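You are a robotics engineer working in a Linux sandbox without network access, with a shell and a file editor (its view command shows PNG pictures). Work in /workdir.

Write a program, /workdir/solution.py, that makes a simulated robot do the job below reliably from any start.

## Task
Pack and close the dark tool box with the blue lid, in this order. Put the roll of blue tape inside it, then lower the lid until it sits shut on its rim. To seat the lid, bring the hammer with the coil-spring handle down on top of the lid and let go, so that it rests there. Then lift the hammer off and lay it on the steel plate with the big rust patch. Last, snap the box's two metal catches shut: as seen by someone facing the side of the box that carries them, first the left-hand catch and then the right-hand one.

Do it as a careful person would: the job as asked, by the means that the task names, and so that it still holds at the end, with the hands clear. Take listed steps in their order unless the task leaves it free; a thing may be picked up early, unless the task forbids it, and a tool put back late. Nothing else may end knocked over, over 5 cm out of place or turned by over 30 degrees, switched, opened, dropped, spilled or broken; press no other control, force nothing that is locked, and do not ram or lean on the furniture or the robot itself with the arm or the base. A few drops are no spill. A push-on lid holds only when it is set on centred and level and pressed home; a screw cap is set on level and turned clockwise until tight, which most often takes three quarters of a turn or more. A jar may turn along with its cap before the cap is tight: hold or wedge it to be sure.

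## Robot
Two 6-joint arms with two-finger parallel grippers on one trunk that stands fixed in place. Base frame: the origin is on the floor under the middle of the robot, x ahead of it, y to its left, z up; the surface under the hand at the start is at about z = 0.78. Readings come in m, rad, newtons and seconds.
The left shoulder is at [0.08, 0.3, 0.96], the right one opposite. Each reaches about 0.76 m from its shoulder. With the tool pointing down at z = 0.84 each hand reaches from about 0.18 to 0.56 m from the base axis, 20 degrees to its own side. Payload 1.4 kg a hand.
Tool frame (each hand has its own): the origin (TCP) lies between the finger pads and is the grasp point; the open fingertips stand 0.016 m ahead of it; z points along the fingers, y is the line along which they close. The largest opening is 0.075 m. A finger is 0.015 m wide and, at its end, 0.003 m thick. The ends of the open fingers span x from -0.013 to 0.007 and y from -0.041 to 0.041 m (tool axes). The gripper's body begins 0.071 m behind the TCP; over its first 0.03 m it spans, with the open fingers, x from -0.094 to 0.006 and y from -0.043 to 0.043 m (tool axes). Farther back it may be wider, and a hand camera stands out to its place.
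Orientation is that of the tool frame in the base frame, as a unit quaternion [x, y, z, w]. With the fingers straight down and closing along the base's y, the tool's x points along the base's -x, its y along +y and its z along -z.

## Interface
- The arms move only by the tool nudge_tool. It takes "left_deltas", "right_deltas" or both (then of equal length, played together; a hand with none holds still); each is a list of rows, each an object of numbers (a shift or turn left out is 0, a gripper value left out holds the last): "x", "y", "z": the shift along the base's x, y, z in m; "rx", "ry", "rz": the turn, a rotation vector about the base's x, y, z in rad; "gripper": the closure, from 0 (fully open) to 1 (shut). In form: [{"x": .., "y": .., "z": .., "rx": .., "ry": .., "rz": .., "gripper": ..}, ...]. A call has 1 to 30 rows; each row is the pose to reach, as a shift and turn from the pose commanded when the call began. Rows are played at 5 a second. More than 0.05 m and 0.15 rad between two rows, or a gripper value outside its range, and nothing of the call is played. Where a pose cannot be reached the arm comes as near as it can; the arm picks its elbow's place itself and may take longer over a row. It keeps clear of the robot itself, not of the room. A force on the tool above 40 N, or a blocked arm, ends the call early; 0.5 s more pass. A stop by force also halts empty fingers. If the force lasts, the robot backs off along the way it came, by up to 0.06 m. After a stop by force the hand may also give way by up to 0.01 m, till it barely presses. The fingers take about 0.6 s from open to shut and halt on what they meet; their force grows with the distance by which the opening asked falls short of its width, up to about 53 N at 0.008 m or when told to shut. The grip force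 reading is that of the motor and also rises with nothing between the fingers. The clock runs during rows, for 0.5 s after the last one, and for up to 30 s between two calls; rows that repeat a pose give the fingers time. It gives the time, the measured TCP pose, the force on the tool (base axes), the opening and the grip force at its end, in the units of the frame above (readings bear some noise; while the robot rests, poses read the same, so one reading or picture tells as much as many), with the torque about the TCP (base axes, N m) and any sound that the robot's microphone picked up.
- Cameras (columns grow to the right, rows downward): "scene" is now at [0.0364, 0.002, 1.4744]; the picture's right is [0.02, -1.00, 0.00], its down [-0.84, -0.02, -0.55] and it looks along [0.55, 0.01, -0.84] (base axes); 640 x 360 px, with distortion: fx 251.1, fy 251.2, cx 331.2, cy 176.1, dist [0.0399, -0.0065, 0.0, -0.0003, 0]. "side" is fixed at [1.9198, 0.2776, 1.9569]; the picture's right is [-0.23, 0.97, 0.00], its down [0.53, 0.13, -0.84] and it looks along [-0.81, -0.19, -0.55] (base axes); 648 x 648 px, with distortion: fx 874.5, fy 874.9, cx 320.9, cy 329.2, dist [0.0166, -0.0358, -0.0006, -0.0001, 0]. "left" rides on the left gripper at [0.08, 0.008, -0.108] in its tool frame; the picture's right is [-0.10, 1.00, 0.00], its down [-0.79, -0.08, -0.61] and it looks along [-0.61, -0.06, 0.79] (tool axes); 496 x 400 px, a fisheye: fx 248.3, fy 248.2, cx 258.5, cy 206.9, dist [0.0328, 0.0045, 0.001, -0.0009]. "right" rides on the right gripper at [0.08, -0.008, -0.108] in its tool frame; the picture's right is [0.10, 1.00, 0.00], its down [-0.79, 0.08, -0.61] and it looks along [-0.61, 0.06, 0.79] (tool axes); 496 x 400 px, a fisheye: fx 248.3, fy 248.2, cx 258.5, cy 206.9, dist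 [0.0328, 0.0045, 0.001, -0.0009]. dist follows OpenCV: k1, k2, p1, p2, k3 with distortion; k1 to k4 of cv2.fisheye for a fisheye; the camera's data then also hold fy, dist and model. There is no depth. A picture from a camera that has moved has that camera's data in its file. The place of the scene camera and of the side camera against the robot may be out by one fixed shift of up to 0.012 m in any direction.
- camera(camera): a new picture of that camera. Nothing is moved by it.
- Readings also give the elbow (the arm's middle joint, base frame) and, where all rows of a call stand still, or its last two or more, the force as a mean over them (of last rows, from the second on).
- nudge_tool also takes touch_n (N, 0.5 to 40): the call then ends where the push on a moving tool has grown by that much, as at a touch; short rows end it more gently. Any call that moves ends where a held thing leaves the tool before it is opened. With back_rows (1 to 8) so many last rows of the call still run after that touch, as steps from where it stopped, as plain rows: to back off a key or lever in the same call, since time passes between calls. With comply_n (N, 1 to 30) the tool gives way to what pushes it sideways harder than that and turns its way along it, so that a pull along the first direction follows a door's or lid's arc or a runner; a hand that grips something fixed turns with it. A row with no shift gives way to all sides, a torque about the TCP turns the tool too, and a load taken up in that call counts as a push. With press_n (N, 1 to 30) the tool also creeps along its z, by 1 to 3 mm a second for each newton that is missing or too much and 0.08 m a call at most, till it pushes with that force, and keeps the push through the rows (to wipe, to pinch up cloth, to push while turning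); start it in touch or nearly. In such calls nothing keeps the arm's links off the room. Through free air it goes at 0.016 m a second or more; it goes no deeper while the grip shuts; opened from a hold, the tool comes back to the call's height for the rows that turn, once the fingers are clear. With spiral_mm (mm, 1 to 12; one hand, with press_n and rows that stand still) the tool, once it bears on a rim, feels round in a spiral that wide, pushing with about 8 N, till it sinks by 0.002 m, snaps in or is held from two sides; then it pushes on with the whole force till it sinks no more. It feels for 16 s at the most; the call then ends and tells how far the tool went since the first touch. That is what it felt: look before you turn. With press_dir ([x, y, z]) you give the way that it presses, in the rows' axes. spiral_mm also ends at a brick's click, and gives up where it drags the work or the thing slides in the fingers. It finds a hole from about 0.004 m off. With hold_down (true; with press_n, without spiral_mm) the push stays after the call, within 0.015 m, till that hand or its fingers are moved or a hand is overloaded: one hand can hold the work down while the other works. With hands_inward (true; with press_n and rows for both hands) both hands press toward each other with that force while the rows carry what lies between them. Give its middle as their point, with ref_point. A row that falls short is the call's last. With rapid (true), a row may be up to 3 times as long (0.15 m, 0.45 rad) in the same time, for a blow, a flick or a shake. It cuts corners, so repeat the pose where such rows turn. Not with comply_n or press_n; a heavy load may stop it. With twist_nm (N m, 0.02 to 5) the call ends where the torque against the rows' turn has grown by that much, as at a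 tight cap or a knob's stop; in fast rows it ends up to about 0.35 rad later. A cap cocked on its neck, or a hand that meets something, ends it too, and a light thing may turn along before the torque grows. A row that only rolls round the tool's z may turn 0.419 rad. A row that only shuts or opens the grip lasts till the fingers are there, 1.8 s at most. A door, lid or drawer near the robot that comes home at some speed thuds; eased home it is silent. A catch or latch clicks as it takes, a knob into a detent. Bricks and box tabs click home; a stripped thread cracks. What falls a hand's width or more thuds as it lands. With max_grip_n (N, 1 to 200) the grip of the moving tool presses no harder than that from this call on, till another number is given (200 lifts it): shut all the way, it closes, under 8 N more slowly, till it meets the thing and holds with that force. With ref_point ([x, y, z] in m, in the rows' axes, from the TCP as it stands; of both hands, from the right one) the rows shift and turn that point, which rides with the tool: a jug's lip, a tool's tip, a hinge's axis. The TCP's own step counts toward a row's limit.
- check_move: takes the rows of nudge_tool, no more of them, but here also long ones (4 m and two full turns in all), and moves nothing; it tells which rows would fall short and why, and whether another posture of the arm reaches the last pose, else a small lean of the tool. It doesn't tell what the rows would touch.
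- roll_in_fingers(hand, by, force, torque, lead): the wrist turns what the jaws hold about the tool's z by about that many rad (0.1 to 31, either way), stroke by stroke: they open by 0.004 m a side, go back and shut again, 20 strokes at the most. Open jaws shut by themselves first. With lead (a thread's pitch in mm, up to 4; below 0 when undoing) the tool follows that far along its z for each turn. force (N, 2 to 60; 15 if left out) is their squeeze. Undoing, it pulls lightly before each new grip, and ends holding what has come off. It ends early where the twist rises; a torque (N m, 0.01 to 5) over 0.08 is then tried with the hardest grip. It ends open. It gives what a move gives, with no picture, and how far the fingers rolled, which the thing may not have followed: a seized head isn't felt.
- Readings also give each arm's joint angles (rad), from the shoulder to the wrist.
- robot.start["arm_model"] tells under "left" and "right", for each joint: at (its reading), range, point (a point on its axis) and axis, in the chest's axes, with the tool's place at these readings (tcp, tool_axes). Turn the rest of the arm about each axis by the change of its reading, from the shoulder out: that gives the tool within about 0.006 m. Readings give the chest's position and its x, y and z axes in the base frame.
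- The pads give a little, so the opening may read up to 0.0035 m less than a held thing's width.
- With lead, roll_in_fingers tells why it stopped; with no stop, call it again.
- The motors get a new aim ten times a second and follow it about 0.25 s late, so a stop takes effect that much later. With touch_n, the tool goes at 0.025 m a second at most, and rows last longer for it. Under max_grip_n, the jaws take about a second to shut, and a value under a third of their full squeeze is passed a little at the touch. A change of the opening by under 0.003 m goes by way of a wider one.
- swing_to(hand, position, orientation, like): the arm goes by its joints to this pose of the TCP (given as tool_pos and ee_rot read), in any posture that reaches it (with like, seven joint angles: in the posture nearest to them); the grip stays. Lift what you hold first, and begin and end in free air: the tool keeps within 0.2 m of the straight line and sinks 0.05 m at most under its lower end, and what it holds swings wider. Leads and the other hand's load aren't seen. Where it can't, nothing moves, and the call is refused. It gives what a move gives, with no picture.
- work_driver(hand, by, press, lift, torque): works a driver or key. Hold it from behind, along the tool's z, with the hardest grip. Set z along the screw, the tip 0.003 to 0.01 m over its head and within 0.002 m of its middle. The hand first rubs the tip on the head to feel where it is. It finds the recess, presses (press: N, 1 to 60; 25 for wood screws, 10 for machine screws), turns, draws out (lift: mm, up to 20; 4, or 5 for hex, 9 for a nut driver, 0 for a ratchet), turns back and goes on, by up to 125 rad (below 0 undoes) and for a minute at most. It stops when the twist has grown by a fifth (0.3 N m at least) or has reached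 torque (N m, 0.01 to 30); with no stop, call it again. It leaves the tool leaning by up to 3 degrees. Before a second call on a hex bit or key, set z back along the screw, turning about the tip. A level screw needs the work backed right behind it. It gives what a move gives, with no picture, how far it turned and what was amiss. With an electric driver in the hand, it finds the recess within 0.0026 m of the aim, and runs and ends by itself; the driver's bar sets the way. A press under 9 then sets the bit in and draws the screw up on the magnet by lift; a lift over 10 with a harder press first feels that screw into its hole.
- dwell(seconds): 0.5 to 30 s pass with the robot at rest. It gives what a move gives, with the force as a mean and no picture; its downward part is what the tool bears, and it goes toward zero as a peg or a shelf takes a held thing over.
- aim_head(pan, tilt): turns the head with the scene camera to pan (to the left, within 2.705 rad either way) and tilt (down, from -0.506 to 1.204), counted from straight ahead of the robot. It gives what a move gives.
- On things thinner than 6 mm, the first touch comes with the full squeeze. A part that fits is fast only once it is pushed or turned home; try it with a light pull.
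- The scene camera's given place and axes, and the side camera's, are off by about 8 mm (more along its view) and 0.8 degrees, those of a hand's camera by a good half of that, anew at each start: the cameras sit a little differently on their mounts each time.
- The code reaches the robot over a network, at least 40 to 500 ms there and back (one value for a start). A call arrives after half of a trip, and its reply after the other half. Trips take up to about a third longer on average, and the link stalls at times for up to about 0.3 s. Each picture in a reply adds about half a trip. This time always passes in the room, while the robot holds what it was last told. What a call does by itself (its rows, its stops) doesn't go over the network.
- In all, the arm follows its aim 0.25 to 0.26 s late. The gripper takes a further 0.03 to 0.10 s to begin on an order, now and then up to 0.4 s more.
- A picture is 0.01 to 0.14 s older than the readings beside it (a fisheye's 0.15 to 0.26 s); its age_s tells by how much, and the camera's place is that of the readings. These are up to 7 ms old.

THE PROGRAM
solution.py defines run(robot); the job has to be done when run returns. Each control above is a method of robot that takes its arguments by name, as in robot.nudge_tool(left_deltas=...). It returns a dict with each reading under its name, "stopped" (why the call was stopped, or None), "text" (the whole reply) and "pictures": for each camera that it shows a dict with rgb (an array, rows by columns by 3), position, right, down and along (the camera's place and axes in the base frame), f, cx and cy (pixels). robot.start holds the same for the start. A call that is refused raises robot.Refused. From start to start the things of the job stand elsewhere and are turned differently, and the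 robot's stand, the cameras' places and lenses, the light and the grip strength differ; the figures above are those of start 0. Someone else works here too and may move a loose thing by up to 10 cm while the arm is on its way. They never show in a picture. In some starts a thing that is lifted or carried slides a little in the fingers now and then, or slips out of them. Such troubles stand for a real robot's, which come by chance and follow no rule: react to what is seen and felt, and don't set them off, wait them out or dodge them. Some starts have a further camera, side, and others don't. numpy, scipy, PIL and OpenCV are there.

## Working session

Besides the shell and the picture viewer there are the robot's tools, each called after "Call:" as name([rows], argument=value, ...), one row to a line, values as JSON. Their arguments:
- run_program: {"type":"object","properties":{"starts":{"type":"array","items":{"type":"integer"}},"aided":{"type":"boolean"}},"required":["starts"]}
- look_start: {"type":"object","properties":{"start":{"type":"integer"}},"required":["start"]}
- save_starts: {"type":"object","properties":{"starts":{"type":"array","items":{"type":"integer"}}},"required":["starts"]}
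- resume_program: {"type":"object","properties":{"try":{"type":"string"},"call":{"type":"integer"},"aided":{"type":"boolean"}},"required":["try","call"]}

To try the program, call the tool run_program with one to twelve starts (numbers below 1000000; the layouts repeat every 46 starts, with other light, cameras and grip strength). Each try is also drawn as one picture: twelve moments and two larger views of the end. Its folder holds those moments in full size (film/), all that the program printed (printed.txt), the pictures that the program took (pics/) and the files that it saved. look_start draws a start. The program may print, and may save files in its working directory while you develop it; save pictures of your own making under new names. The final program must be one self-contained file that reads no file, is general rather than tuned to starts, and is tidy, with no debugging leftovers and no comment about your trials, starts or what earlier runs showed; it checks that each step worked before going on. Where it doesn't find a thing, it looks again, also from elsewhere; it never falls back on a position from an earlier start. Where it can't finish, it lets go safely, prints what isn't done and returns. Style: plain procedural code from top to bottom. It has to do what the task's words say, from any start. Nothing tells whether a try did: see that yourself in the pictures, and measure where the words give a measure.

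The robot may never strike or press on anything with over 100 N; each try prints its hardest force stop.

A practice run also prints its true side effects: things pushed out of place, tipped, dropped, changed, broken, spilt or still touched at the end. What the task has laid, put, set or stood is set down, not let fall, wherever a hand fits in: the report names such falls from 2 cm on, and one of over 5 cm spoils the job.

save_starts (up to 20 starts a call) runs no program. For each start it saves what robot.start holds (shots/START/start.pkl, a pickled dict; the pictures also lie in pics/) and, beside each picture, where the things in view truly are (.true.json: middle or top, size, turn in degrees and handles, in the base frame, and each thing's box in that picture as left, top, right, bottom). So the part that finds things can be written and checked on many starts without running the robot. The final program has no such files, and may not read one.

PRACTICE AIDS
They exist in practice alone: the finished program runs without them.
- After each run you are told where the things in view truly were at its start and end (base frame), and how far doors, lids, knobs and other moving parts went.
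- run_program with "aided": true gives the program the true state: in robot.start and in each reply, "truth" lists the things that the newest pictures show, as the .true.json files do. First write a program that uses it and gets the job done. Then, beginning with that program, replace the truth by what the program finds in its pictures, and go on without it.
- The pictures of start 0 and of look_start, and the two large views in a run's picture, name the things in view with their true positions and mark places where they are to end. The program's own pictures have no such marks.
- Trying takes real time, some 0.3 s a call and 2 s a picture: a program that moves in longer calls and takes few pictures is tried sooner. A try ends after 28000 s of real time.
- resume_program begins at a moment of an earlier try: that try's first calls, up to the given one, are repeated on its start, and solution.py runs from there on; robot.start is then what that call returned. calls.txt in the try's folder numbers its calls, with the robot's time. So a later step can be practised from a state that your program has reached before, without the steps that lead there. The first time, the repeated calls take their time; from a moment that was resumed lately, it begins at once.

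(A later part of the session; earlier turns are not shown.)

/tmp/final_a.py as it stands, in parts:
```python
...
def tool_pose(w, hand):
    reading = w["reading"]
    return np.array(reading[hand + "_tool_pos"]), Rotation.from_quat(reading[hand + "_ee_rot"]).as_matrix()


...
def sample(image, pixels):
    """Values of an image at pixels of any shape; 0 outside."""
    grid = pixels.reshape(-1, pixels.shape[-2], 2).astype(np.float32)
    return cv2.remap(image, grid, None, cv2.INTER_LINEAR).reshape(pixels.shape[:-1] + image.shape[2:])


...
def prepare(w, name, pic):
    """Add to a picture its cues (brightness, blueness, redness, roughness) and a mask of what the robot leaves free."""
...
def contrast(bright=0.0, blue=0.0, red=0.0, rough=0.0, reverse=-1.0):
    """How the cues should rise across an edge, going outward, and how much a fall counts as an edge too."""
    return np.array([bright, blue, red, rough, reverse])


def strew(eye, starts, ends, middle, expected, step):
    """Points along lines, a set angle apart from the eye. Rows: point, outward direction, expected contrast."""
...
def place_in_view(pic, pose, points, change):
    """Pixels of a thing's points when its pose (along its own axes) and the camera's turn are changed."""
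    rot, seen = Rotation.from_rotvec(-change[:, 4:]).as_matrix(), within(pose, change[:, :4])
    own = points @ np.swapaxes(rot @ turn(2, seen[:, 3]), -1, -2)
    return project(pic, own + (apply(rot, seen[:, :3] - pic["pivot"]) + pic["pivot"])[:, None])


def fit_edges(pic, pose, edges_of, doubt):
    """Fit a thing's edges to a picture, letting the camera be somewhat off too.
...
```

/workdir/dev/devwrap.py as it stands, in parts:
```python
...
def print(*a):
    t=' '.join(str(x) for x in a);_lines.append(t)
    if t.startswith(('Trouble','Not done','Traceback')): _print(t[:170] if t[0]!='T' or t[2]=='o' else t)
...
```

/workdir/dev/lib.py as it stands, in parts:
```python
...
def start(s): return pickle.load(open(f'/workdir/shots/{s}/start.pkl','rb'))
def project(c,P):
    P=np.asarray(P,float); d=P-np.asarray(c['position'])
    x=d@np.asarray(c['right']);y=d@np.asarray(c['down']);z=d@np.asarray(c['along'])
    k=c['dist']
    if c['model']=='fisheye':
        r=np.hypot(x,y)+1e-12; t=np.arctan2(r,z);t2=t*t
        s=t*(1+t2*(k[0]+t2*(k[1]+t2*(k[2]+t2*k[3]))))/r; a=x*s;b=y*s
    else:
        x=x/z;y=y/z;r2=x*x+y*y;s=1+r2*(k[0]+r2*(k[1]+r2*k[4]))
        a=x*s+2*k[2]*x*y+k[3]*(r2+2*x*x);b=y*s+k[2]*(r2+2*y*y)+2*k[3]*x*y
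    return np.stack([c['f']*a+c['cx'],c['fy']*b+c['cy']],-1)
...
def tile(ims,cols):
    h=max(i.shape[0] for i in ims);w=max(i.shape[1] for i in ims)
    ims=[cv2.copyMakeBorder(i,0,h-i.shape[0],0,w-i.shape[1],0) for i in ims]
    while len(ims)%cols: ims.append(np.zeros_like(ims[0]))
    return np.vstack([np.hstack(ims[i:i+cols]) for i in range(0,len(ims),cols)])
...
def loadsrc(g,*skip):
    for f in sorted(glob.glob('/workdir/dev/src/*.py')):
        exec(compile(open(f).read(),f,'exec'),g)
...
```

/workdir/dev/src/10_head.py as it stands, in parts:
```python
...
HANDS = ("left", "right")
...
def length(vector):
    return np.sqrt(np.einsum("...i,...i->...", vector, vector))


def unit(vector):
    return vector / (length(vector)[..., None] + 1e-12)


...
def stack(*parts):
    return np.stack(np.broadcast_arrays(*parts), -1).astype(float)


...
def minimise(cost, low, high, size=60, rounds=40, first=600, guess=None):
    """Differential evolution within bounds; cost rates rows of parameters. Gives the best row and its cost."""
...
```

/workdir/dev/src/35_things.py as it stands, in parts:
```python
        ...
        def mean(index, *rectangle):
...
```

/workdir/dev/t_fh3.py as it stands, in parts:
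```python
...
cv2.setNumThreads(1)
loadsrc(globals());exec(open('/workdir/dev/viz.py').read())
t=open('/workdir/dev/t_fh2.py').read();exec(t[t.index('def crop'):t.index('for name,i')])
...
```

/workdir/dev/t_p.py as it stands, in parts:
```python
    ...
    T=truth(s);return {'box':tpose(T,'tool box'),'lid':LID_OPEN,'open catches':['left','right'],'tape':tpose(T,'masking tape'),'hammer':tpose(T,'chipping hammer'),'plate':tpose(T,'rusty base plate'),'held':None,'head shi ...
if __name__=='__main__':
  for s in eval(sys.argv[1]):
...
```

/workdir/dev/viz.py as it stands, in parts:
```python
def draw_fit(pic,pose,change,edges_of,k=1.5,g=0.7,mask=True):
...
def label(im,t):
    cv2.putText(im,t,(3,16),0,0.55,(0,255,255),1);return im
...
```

View /workdir/dev/m0.png

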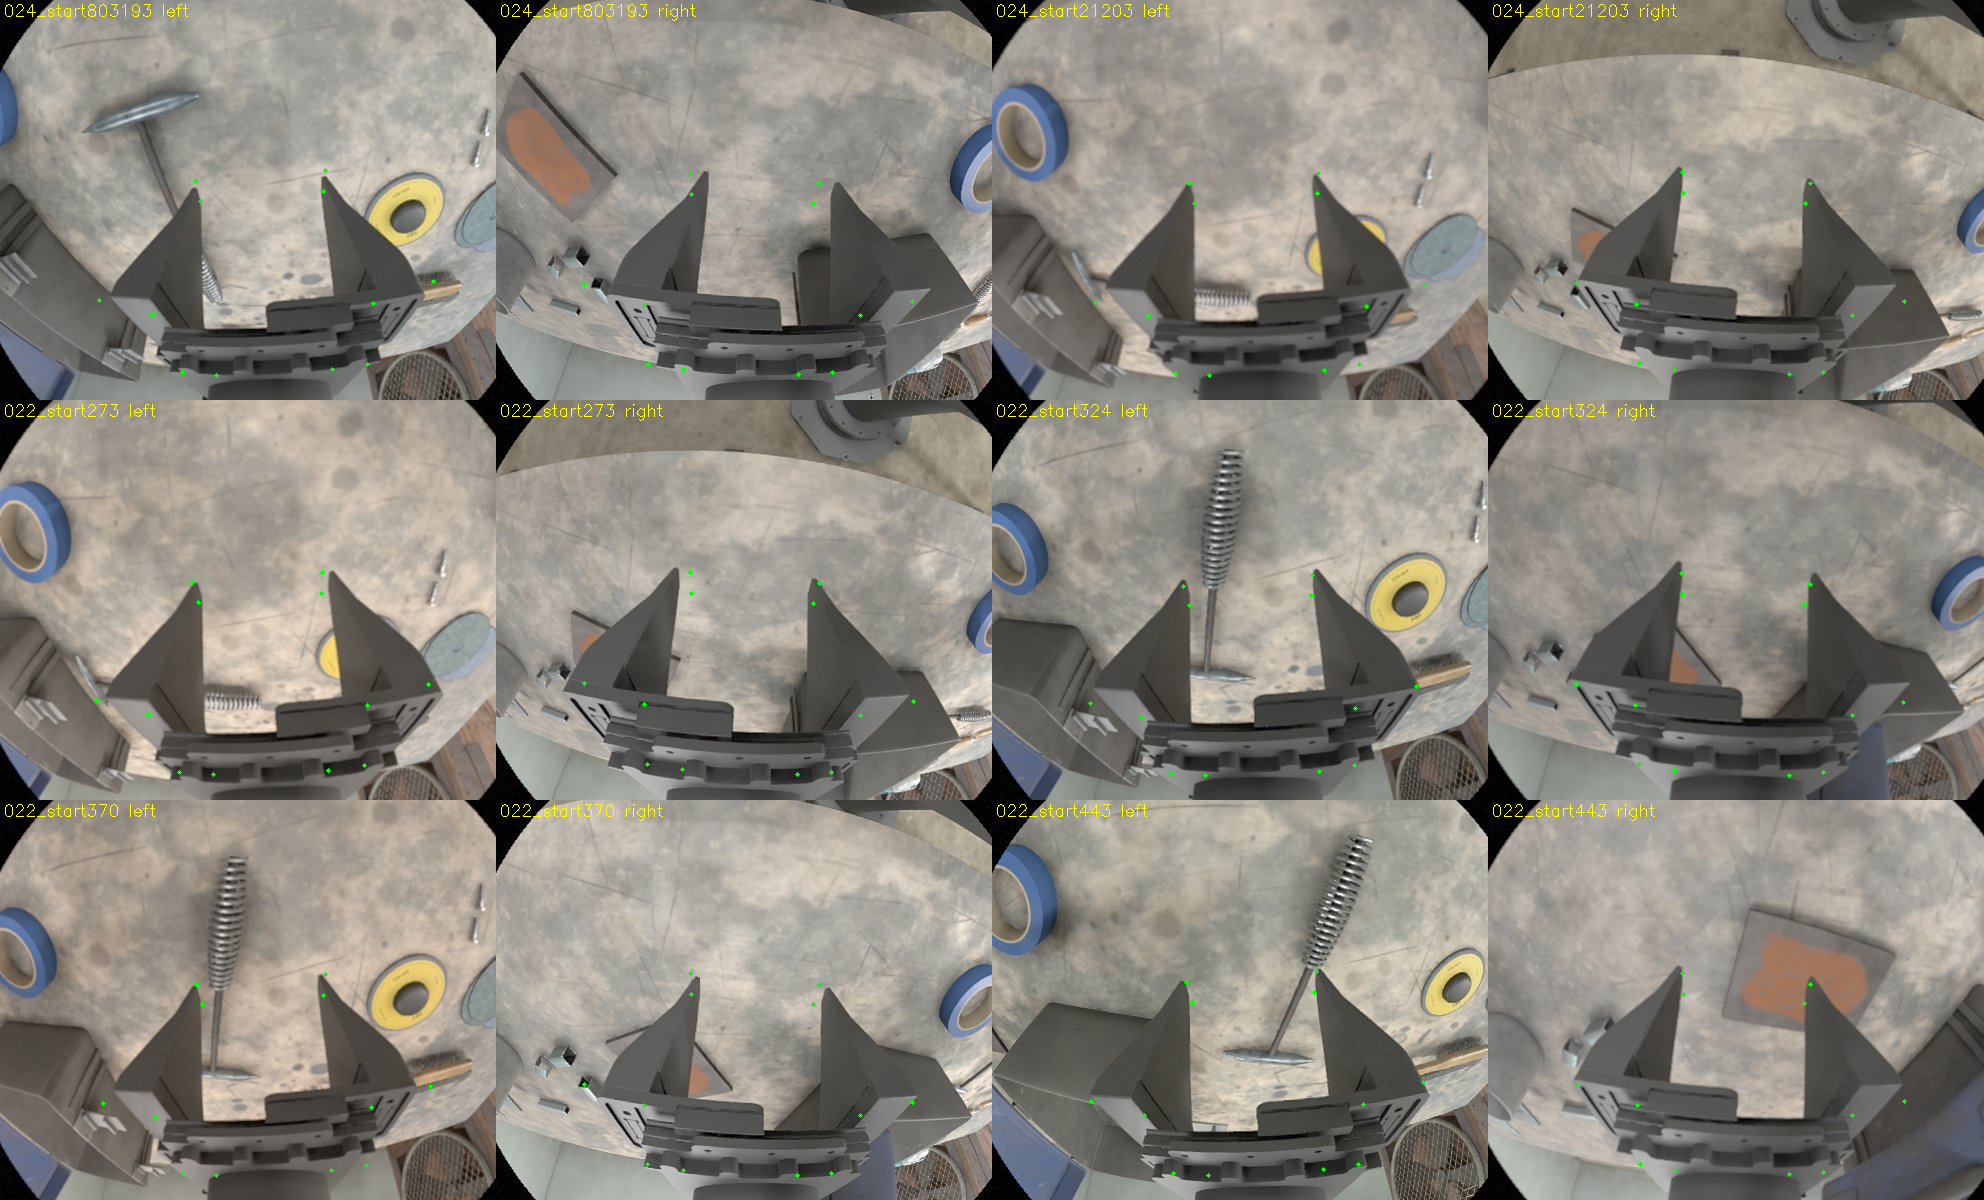

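```bash
cd /workdir && cat > dev/t_fing2.py <<'EOF'
import sys; sys.path.insert(0,'/workdir/dev')
from lib import *
loadsrc(globals())
np.set_printoptions(precision=4,suppress=True,linewidth=200)
def startpics():
    seen=set()
    for path in sorted(glob.glob('runs/*/log.pkl')):
        s=int(path.split('start')[1].split('/')[0].split('_')[0]) if 'start' in path else None
        if s is None or s in seen: continue
        r=pickle.load(open(path,'rb'))[0][2]
        if r.get('time',0)>0 or not r.get('pictures'): continue
        seen.add(s)
        for c,p in r['pictures'].items():
            if p.get('rgb') is None: p['rgb']=cv2.imdecode(p['png'],1)
        yield s,r
    for d in glob.glob('shots/*/start.pkl'):
        s=int(d.split('/')[1])
        if s not in seen: seen.add(s);yield s,pickle.load(open(d,'rb'))
out={}
for s,r in startpics():
    r=dict(r);r.pop('truth',None);r['pictures']={h:{k:v for k,v in r['pictures'][h].items() if k!='png'} for h in HANDS};out[s]=r
pickle.dump(out,open('/tmp/starts.pkl','wb'));print(len(out),sorted(out))
ims=[]
for s,hand in ((443,'left'),(273,'right')):
    p=out[s]['pictures'][hand]
    im=np.clip(255*(p['rgb'][150:400,60:460,::-1]/255.)**0.6,0,255).astype(np.uint8)
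    ims.append(cv2.resize(im,None,fx=3,fy=3,interpolation=cv2.INTER_CUBIC))
cv2.imwrite('dev/m0.png',tile(ims,1))
EOF
python3 dev/t_fing2.py
```

```text
92 [0, 1, 2, 3, 4, 5, 6, 7, 8, 9, 10, 11, 12, 13, 14, 15, 16, 17, 18, 19, 20, 21, 22, 23, 24, 25, 26, 27, 28, 29, 30, 31, 32, 33, 34, 35, 36, 37, 38, 39, 40, 41, 42, 43, 44, 45, 46, 47, 48, 49, 50, 51, 52, 53, 54, 55, 56, 57, 58, 59, 65, 75, 82, 86, 89, 90, 94, 95, 100, 121, 135, 136, 140, 167, 181, 182, 186, 213, 227, 232, 259, 273, 278, 305, 324, 351, 370, 397, 443, 489, 21203, 803193]
```

View /workdir/dev/m0.png

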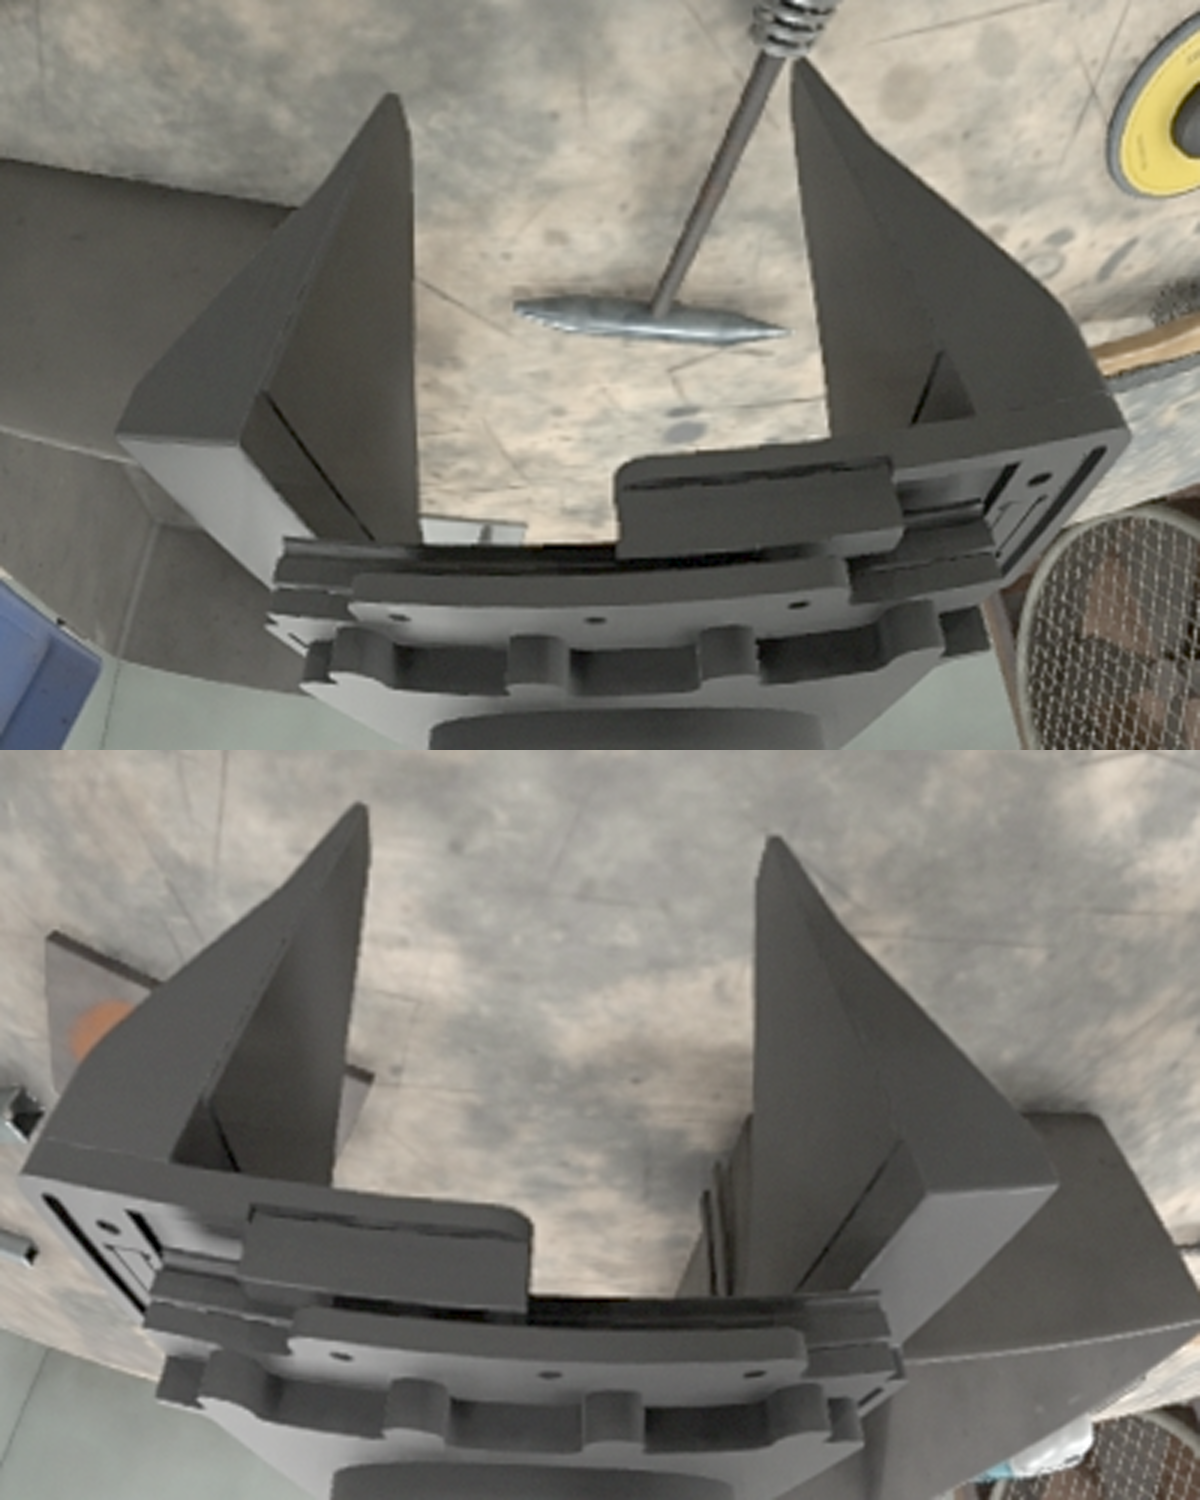

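```bash
cd /workdir && cat > dev/t_fing3.py <<'EOF'
import sys; sys.path.insert(0,'/workdir/dev')
from lib import *
loadsrc(globals());exec(open('/workdir/dev/viz.py').read())
np.set_printoptions(precision=4,suppress=True,linewidth=200)
S=pickle.load(open('/tmp/starts.pkl','rb'))
LINE=np.array([[-0.055,0,-0.033],[-0.008,0,0.013],[0.002,0.0005,0.016],[0.004,0.003,0.015],[0.005,0.008,-0.018],[0.005,0.022,-0.052]])
def finger_edges(eye,step,half,line):
    lines=[(line+half*Y)*[1,s,1] for s in (1,-1)]
    return np.vstack([strew(eye,l[:-1],l[1:],l.mean(0),contrast(bright=1,reverse=0),step) for l in lines])
def own_pic(r,hand):
    w={'reading':r,'held':None,'camera shift':{h:np.zeros(3) for h in HANDS}}
    pic=prepare(w,hand,r['pictures'][hand]);tcp,rot=tool_pose(w,hand)
    pic.update(position=(pic['position']-tcp)@rot,axes=rot.T@pic['axes'],pivot=np.zeros(3),free=np.ones_like(pic['free']))
    return pic,r[hand+'_width']/2
def fit(pic,half,line):
    return fit_edges(pic,np.zeros(4),partial(finger_edges,half=half,line=line),[0.006,0.006,0.006,0.005])
if __name__=='__main__':
    keys=sorted(S)[:46:2]+sorted(S)[60:]
    pics=[own_pic(S[s],h) for s in keys for h in HANDS]
    for it in range(3):
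        fits=[fit(p,h,LINE) for p,h in pics]
        C=np.array([f[2] for f in fits]);sc=np.array([f[1] for f in fits])
        print('score',sc.mean(),sc.min(),'mean',C.mean(0),'sd',C.std(0))
        print('  left',C[0::2].mean(0),'right',C[1::2].mean(0))
        m=C.mean(0)*[1,0,1,0,0,1,0]
        C=C-m
        grads=[]
        for p,h in pics:
            b=cv2.GaussianBlur(p['cues'][...,0],(0,0),1.5 if it else 2.5);grads.append(np.dstack([np.gradient(b,axis=1),np.gradient(b,axis=0)]).astype(np.float32)*3.7)
        base=(LINE@Rotation.from_rotvec(-m[4:]).as_matrix().T)+m[:3]
        # keep the planes: inner edge at y=0, outer edge at x=0.005
        def build(x):
            return np.array([[x[0],0,-0.033],[x[1],0,x[2]],[x[3],x[4],0.016],[0.005,x[5],x[6]],[0.005,x[7],x[8]],[0.005,x[9],-0.052]])
        x0=np.array([base[0,0],base[1,0],base[1,2],base[2,0],base[2,1],base[3,1],base[3,2],base[4,1],base[4,2],base[5,1]])
        t=[(np.arange(n)+.5)/n for n in (16,3,1,8,14)]
        def cost(xs):
            L=np.array([build(x) for x in xs]);tot=np.zeros(len(xs))
            P=np.concatenate([L[:,i,None]+tt[:,None]*(L[:,i+1]-L[:,i])[:,None] for i,tt in enumerate(t)],1)
            D=np.concatenate([np.repeat((L[:,i+1]-L[:,i])[:,None],len(tt),1) for i,tt in enumerate(t)],1)
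            for (p,h),c,g in zip(pics,C,grads):
                for s in (1,-1):
                    Q=(P+h*Y)*[1,s,1];a=place_in_view(p,np.zeros(4),Q.reshape(-1,3),c[None])[0].reshape(len(xs),-1,2)
                    b=place_in_view(p,np.zeros(4),(Q+0.01*D*[1,s,1]).reshape(-1,3),c[None])[0].reshape(len(xs),-1,2)
                    d=unit(b-a);n=s*np.stack([d[...,1],-d[...,0]],-1)
                    v=(sample(g,a)*n).sum(-1);tot-=(v/np.sqrt(v*v+.3**2)).mean(-1)
            return tot/len(pics)/2
        x,c=minimise(cost,x0-0.005,x0+0.005,40,40,100,guess=x0);LINE=build(x);print(c,cost(x0[None]));print(LINE)
    pickle.dump(LINE,open('/tmp/line.pkl','wb'))
    ims=[]
    for i in list(np.argsort(sc)[:8])+list(np.argsort(-length(C[:,:3]))[:4]):
        p,h=pics[i];f=fit(p,h,LINE)
        ims.append(label(draw_fit(p,np.zeros(4),f[2],partial(finger_edges,half=h,line=LINE),1.0),'%s %s %.2f %s'%(keys[i//2],p['name'],f[1],np.round(f[2][:3]*1000))))
    cv2.imwrite('dev/m0.png',tile(ims,4))
EOF
time python3 dev/t_fing3.py
```

```text
score 0.923958805247435 0.6989247311827957 mean [ 0.0026 -0.     -0.0026  0.0001 -0.0048  0.0268 -0.008 ] sd [0.0039 0.0032 0.0043 0.0004 0.013  0.0118 0.0169]
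  left [ 0.0024  0.0003 -0.0025  0.0002 -0.0058  0.025  -0.0116] right [ 0.0028 -0.0004 -0.0028  0.0001 -0.0038  0.0286 -0.0043]
-0.8024742625651593 [-0.5917]
[[-0.0465  0.     -0.033 ]
 [-0.002   0.      0.0149]
 [ 0.0032  0.0004  0.016 ]
 [ 0.005   0.0029  0.0151]
 [ 0.005   0.0097 -0.0155]
 [ 0.005   0.0249 -0.052 ]]
score 0.9523963617263917 0.71875 mean [ 0.0003 -0.0002 -0.0003  0.     -0.0041  0.0059 -0.0031] sd [0.0041 0.0033 0.0043 0.0003 0.0133 0.0087 0.0135]
  left [ 0.0001 -0.0002  0.0001 -0.0001  0.0053  0.0041  0.0058] right [ 0.0005 -0.0002 -0.0007  0.0001 -0.0135  0.0076 -0.012 ]
-0.8732742394701456 [-0.8542]
[[-0.041   0.     -0.033 ]
 [-0.0055  0.      0.0144]
 [ 0.0043  0.0005  0.016 ]
 [ 0.005   0.003   0.0164]
 [ 0.005   0.008  -0.0108]
 [ 0.005   0.0249 -0.052 ]]
score 0.9591806698968621 0.7473684210526316 mean [-0.0001 -0.0002  0.0002 -0.0001 -0.0023  0.0024  0.0001] sd [0.0041 0.0033 0.0041 0.0004 0.009  0.0082 0.0083]
  left [-0.0003 -0.0002  0.0006 -0.0001  0.0042  0.0006  0.0049] right [ 0.0002 -0.0003 -0.0003 -0.     -0.0088  0.0041 -0.0047]
-0.877622205925773 [-0.8741]
[[-0.0394  0.     -0.033 ]
 [-0.0051  0.      0.0158]
 [ 0.0049  0.0007  0.016 ]
 [ 0.005   0.0034  0.0156]
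 [ 0.005   0.0065 -0.0058]
 [ 0.005   0.0246 -0.052 ]]
real	3m13.811s
user	3m1.399s
sys	0m10.718s
```

View /workdir/dev/m0.png

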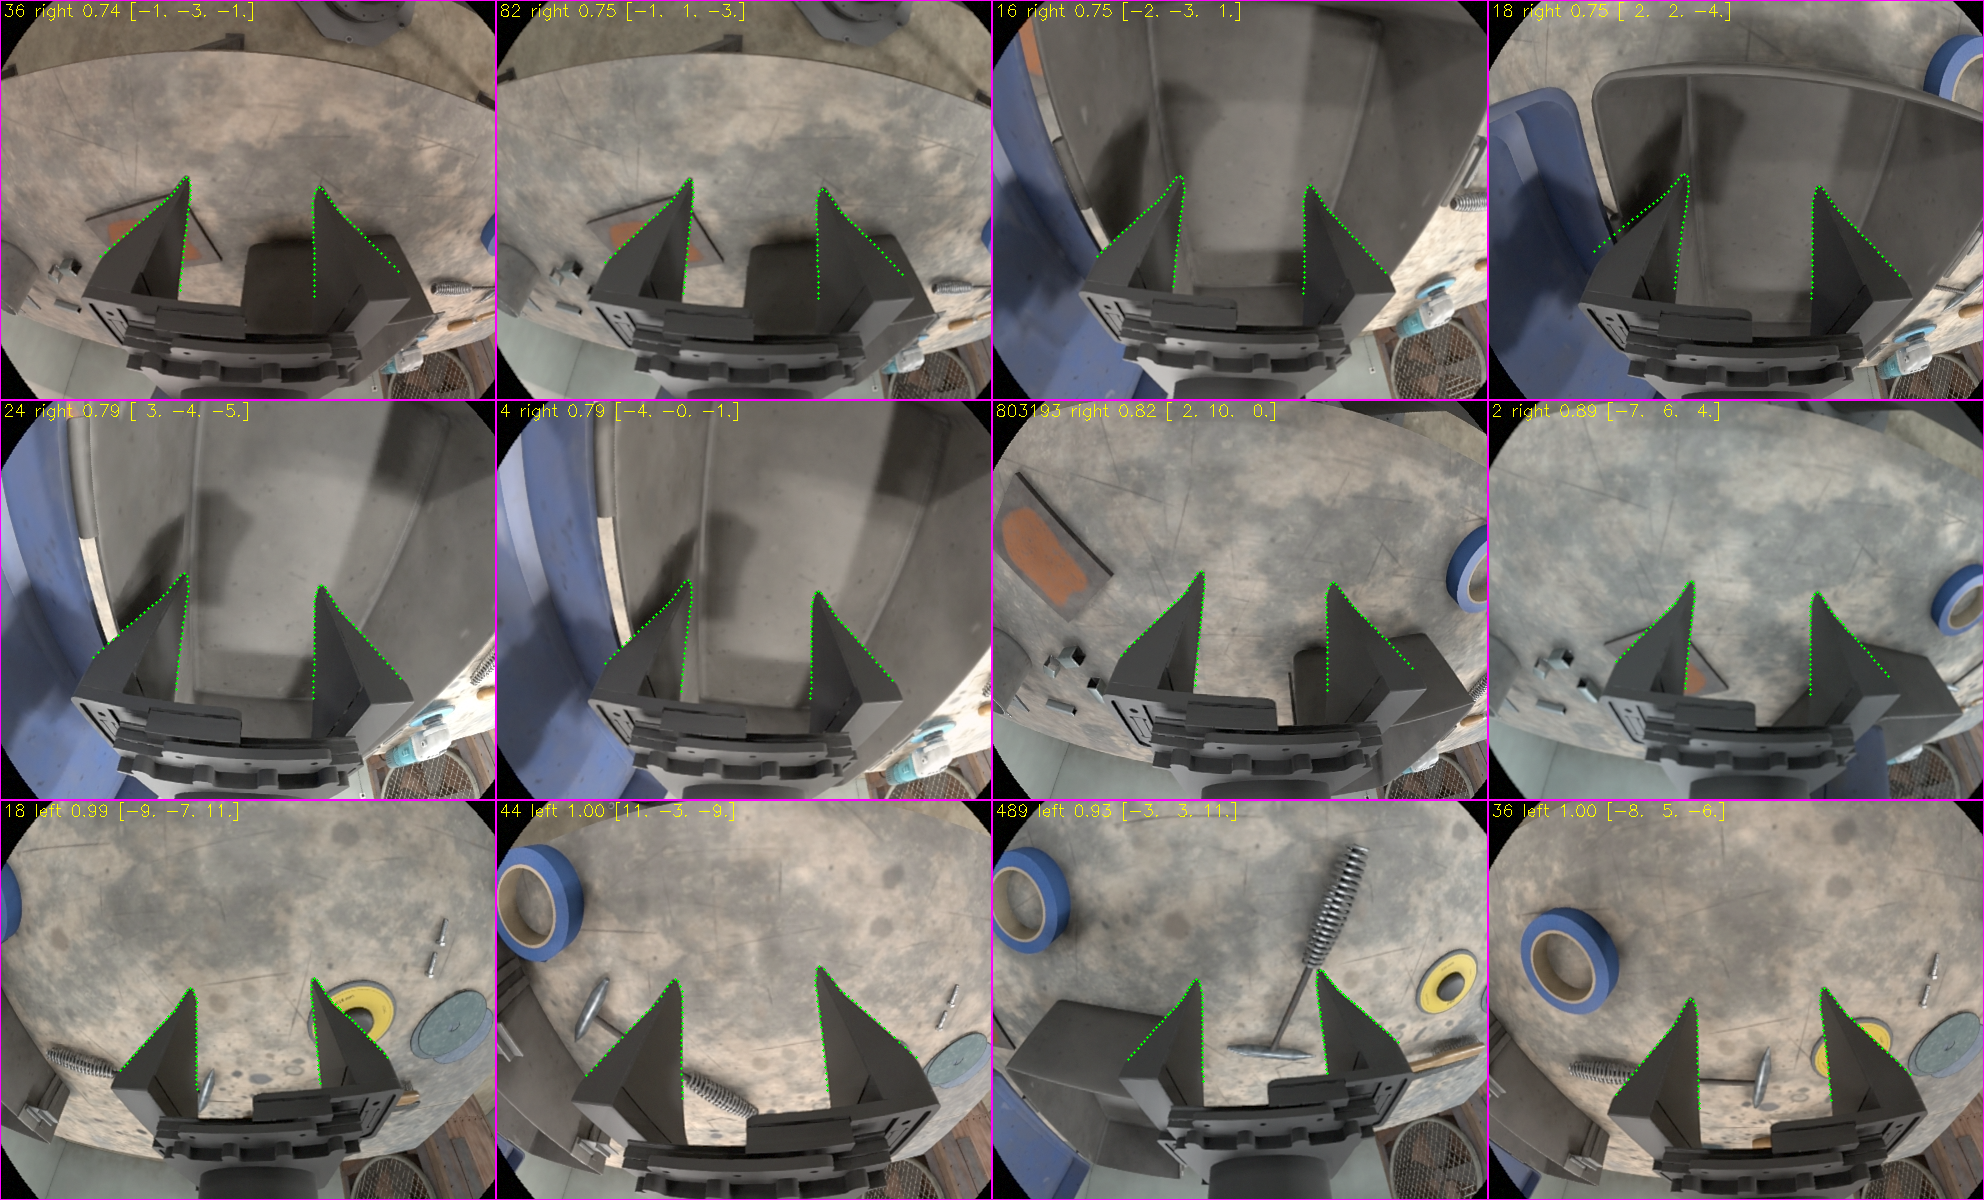

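```bash
cd /workdir && cat > dev/t_fing4.py <<'EOF'
import sys; sys.path.insert(0,'/workdir/dev')
from t_fing3 import *
import re
LINE=np.array([[-0.039,0,-0.033],[-0.005,0,0.016],[0.005,0.001,0.016],[0.005,0.003,0.016],[0.005,0.0065,-0.006],[0.005,0.025,-0.052]])
def fit2(r,hand):
    pic,half=own_pic(r,hand);pic['name']='fingers'
    f=fit_edges(pic,np.zeros(4),partial(finger_edges,half=half,line=LINE),[0.006,0.006,0.006,0.005]);return f[2][:3],f[1]
if sys.argv[1]=='rep':
  for path in sys.argv[2:]:
    log=pickle.load(open(path+'/log.pkl','rb'));out={h:[] for h in HANDS}
    for i,(n,k,r) in enumerate(log):
        if 'left_tool_pos' in r: rd=r
        for h in HANDS:
            if r.get('pictures') and h in r['pictures']:
                p=dict(r['pictures'][h]);p['rgb']=cv2.imdecode(p['png'],1)
                if rd[h+'_width']>0.035:
                    c,s=fit2(dict(rd,pictures={h:p}),h);out[h].append('%s%.2f'%(np.round(c*1000).astype(int),s))
    for h in HANDS: print(path[5:],h,*out[h])
else:
  rows=[];seen=set()
  for path in sorted(glob.glob('runs/0*/dev.txt'))[::-1]:
    path=path[:-8];log=pickle.load(open(path+'/log.pkl','rb'));r=log[0][2]
    if r.get('time',0)>0 or not r.get('pictures') or path.split('start')[1] in seen: continue
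    seen.add(path.split('start')[1])
    c={}
    for h in HANDS:
        p=dict(r['pictures'][h]);p['rgb']=cv2.imdecode(p['png'],1);c[h]=fit2(dict(r,pictures={h:p}),h)[0]
    for m in re.finditer(r'#(\d+) t\d+ touch 3 .* above (-?\d+)',open(path+'/dev.txt').read()):
        n,k,rd=log[int(m[1])];h='left' if 'left_deltas' in k else 'right'
        rot=tool_pose({'reading':rd},h)[1];rows.append(((rot@c[h])[2]*1000,int(m[2]),c[h][1]*1000))
  rows=np.array(rows);print(len(rows),np.corrcoef(rows[:,:2].T)[0,1],np.polyfit(rows[:,0],rows[:,1],1),rows[:,1].std(),(rows[:,1]+rows[:,0]).std(),(rows[:,1]-rows[:,0]).std())
  print(np.round(rows[np.argsort(-rows[:,1])[:14]]).astype(int).tolist())
EOF
python3 dev/t_fing4.py rep runs/024_start803193 runs/024_start21203 runs/022_start273 runs/022_start324 runs/022_start489 & python3 dev/t_fing4.py corr; wait
```

```text
024_start803193 left [-5 -1  1]1.00 [-4 -1  2]0.92
024_start803193 right [ 2 10  0]0.82 [ 3 10 -2]0.94 [ 3 10 -2]0.89 [ 0 10  4]0.88 [ 0 10  4]0.86 [ 2 10  0]0.90 [ 3 10 -1]0.94 [ 3 10 -2]0.90 [ 4 10 -4]1.00 [ 3 10 -3]1.00 [ 2 10 -1]0.98 [ 2 10 -1]1.00 [ 3 11 -2]0.99 [ 3  9 -2]0.99 [ 3 10 -2]0.98 [ 3  9 -3]0.97
024_start21203 left [-4 -2  4]0.99 [-5 -2  5]1.00 [ 1 -1  4]0.96 [-6 -2 14]0.82
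024_start21203 right [ 1 -2  6]0.97 [ 1 -2  3]1.00 [ 2 -2  2]1.00 [ 2 -2  2]0.63 [ 1 -2  3]0.62 [ 2 -1  5]0.80 [ 2 -2  4]0.86 [ 1 -2  3]0.96 [ 2 -2  1]1.00 [ 2 -2  2]1.00
022_start273 left [ 2  4 -3]0.99 [ 3  4 -2]0.99 [-1  1  4]0.83 [ 2  2 -2]0.90
022_start273 right [ 5 -6 -3]0.94 [ 6 -7 -4]1.00 [ 5 -7 -4]1.00 [ 6 -6 -5]1.00 [ 6 -6 -6]1.00 [ 5 -6 -4]1.00 [ 5 -6 -6]0.83 [ 5 -6 -4]0.66 [ 6 -6 -3]0.78 [ 6 -6 -6]0.97 [ 6 -6 -5]0.99
022_start324 left [3 1 1]1.00 [4 0 0]0.95 [ 3 -1  0]0.98 [4 1 0]1.00
022_start324 right [ 7 -1  2]0.95 [6 0 3]0.77 [7 0 1]0.84 [8 0 0]0.92 [ 7 -1 -1]0.97 [ 8 -1 -2]1.00 [ 8 -1 -2]1.00 [ 9 -1 -2]0.78 [ 7 -1 -1]1.00 [ 7 -1 -1]1.00 [ 7 -1 -1]1.00 [ 7 -1 -1]1.00 [ 8 -1 -2]1.00 [ 8 -1 -2]1.00
022_start489 left [-3  2 11]0.93 [-4  3 12]0.89 [-4  5  9]0.79 [-4  5 11]0.66 [-3  2 10]0.96 [-2  2  9]0.80 [-2  2  9]0.93 [-3  2 10]0.94 [-4  2 10]1.00 [-3  2  9]0.97
022_start489 right [ 1 -1 -8]0.99 [ 0 -1 -8]0.78 [  1  -1 -10]0.97 [ 1 -1 -9]0.95
260 -0.30852653461012086 [-0.5957  3.8638] 6.212674342439582 6.051133815955199 7.828676282195609
[[0, 33, 2], [-2, 29, 2], [4, 23, 1], [-3, 21, -2], [-4, 21, -2], [-1, 21, 10], [0, 20, 2], [-1, 20, 10], [-3, 18, -2], [1, 18, 4], [0, 18, 0], [-1, 18, 10], [-4, 17, -6], [-6, 17, -3]]
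```

```bash
cd /workdir && cp -r dev/src /tmp/src_c10 && cat dev/ed.py && sed -n 1,110p dev/src/35_things.py
```

```text
H='/workdir/dev/src/10_head.py';A='/workdir/dev/src/20_arm.py';P='/workdir/dev/src/30_pictures.py';T='/workdir/dev/src/35_things.py';M='/workdir/dev/src/50_motion.py';L='/workdir/dev/src/60_plans.py';F='/workdir/dev/src/70_finding.py';S='/workdir/dev/src/80_steps.py'
ALL=[H,A,P,T,M,L,F,S]
def sub(a,b,n=1):
    hits=[p for p in ALL if a in open(p).read()]
    if not hits or (n==1 and (len(hits)>1 or open(hits[0]).read().count(a)>1)): print('!! NOT APPLIED (%d files):'%len(hits),a[:90]);return
    for p in hits:
        s=open(p).read();open(p,'w').write(s.replace(a,b))
def between(a,b,new):
    "replace from the start of a up to the start of b (None: end of file)"
    hits=[p for p in ALL if a in open(p).read()]
    if len(hits)!=1: print('!! NOT APPLIED',a);return
    s=open(hits[0]).read();i=s.index(a);j=len(s) if b is None else s.index(b,i+1);open(hits[0],'w').write(s[:i]+new+s[j:])
def func(name,new):
    "replace a whole top-level function"
    import re
    hits=[p for p in ALL if '\ndef %s('%name in open(p).read()]
    if len(hits)!=1: print('!! NOT APPLIED',name);return
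    s=open(hits[0]).read();i=s.index('\ndef %s('%name)+1;m=re.search(r'\n\n\n(?=[^\s])',s[i:]);j=len(s) if m is None else i+m.start()
    if new.strip(): s=s[:i]+new.strip('\n')+(s[j:] if m else '\n')
    else: s=s[:i]+s[j+3:] if m else s[:i].rstrip('\n')+'\n'
    open(hits[0],'w').write(s)

def from_above(pic, pose, radius, pitch):
    """The cues and the free mask in a level plane round a pose. Columns run along its x, rows along its y."""
    ticks = np.arange(-radius, radius, pitch)
    points = to_base(pose, stack(ticks[None], ticks[:, None], 0))
    pixels = project(pic, points)
    return sample(pic["cues"], pixels), sample(pic["free"], pixels), points


def scan(pic, middle, radius, yaws, maps_of, judge, pitch=0.003):
    """Try each place within a radius of a point, and each yaw, for a flat thing. Gives the best pose and its rating.

    maps_of turns cues seen from above into maps. judge rates all places at once from the means of these maps over
    rectangles of the thing's own frame; a mean is NaN where too little of its rectangle is seen.
    """
    span = radius + 0.15
    cues, free, _ = from_above(pic, np.r_[middle, 0], span, pitch)
    layers = np.dstack([maps_of(cues, free, pitch) * free[..., None], free]).astype(np.float32)
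    size, rim = len(free), round(0.15 / pitch)
    offsets = (np.arange(rim, size - rim) - span / pitch) * pitch
    inside = np.hypot(offsets[None], offsets[:, None]) <= radius
    best = (np.r_[middle, 0], -1.0)
    for yaw in yaws:
        spin = cv2.getRotationMatrix2D((span / pitch, span / pitch), np.degrees(yaw), 1)
        sums = cv2.integral(cv2.warpAffine(layers, spin, (size, size)), sdepth=cv2.CV_32F).transpose(2, 0, 1)

        def mean(index, *rectangle):
            left, right, low, high = (np.round(np.array(rectangle) / pitch + 0.5).astype(int) + rim)
            count = len(offsets)

            def total(table):
                band = table[high:high + count] - table[low:low + count]
                return band[:, right:right + count] - band[:, left:left + count]

            seen = total(sums[-1])
            return total(sums[index]) / np.where(seen > 0.4 * (right - left) * (high - low), seen, np.nan)

        rating = np.where(inside, np.nan_to_num(judge(mean), nan=-1), -1)
        row, column = np.unravel_index(rating.argmax(), rating.shape)
        if rating[row, column] > best[1]:
            best = (within(np.r_[middle, yaw], stack(offsets[column], offsets[row], 0, 0)), rating[row, column])
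    return best


def against_surroundings(cues, free, pitch):
    """The cues less their median over some 7 cm."""
    filled = np.where(free[..., None] > 0.5, cues, np.median(cues[free > 0.5], 0) if free.max() > 0.5 else 0)
    coded = np.clip((filled - [2, -2, -2, 0]) * 60, 0, 255).astype(np.uint8)
    return (coded.astype(np.float32) - cv2.medianBlur(coded, 2 * round(0.035 / pitch) + 1)) / 60


def vote(value, scale):
    """From -1 to 1, and 0 where nothing is seen."""
    return np.nan_to_num(np.clip(value / scale, -1, 1))


# ---------------------------------------------------------------- the box in a picture

# Lines in mm from a catch's pivot: the sides of its bright mounting plate, and the outline of its keeper on the lid.
CATCH_LINES = [([(-23, -5, 7), (-23, -5, 21)], contrast(bright=-1, reverse=0)),
               ([(23, -5, 7), (23, -5, 21)], contrast(bright=-1, reverse=0)),
               ([(-18, -1, 26), (-18, -1, 33), (18, -1, 33), (18, -1, 26)], contrast(blue=1, reverse=0))]


def body_solid():
    return slab(BOX_HALF, [(0.0, 0.003), (0.005, 0.0), (BOX_HEIGHT, 0.0)], 0.012)


def lid_solid(angle):
    rings = [(0.0, 0.0), (LID_HEIGHT - LID_BEVEL, 0.0), (LID_HEIGHT, LID_BEVEL)]
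    return on_lid(angle, slab(BOX_HALF, rings, 0.012) + [0, -HINGE[1], 0])


def bar_solid(angle):
    return on_lid(angle, BAR + slab(BAR_HALF, [(-0.0045, 0.004), (0.0, 0.0), (0.0045, 0.004)], 0.002))


def box_edges(eye, step, lid):
    """The box's edges: its dark body against brighter things, its blue lid against less blue ones, the grey bar."""
    body, top = body_solid(), lid_solid(lid)
    bar = outline(eye, bar_solid(lid), contrast(blue=1, reverse=0), step / 2)
    parts = [visible(eye, outline(eye, body, contrast(bright=1, reverse=0.5), step), [top]),
             visible(eye, outline(eye, top, contrast(blue=-1), step), [body]),
             visible(eye, outline(eye, top, contrast(bright=0.7, reverse=1), 2 * step), [body]),
             visible(eye, bar[np.abs(bar[:, 0]) < BAR_HALF[0] - 0.008], [body, top])]
    if lid < 0.1:
        rim = top[:12]
        seam = strew(eye, rim, np.roll(rim, 1, 0), top.mean(0), contrast(blue=-1), step)
        parts.append(visible(eye, seam, [top, body - [0, 0, 0.002]]))
        for pivot, (corners, expected) in itertools.product(CATCH_PIVOTS.values(), CATCH_LINES):
            line = pivot + np.array(corners) / 1000
            fitting = strew(eye, line[:-1], line[1:], pivot + 0.022 * Z, expected, step / 3)
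            parts.append(visible(eye, fitting, [top, body]))
    return np.vstack(parts)


def fit_box(pic, pose, lid):
    return fit_edges(pic, pose, partial(box_edges, lid=lid), [0.018, 0.018, 0.006, 0.04])


def bench_colour(pic):
    cues, free, _ = from_above(pic, np.array([0.55, 0, BENCH, 0]), 0.4, 0.01)
    seen = cues[free > 0.5] if free.max() > 0.5 else cues[0]
    return np.median(seen[seen[:, 0] >= np.percentile(seen[:, 0], 60)], 0)


def spot_box(pic, lid):
    """The pose of the box, with its lid at an angle, whose outlines hold the most of dark and of blue."""
    layers = np.dstack([pic["cues"] - bench_colour(pic), pic["free"]])
    bright, blue, _, _, free = cv2.resize(layers, None, None, 0.25, 0.25, cv2.INTER_AREA).transpose(2, 0, 1)
```

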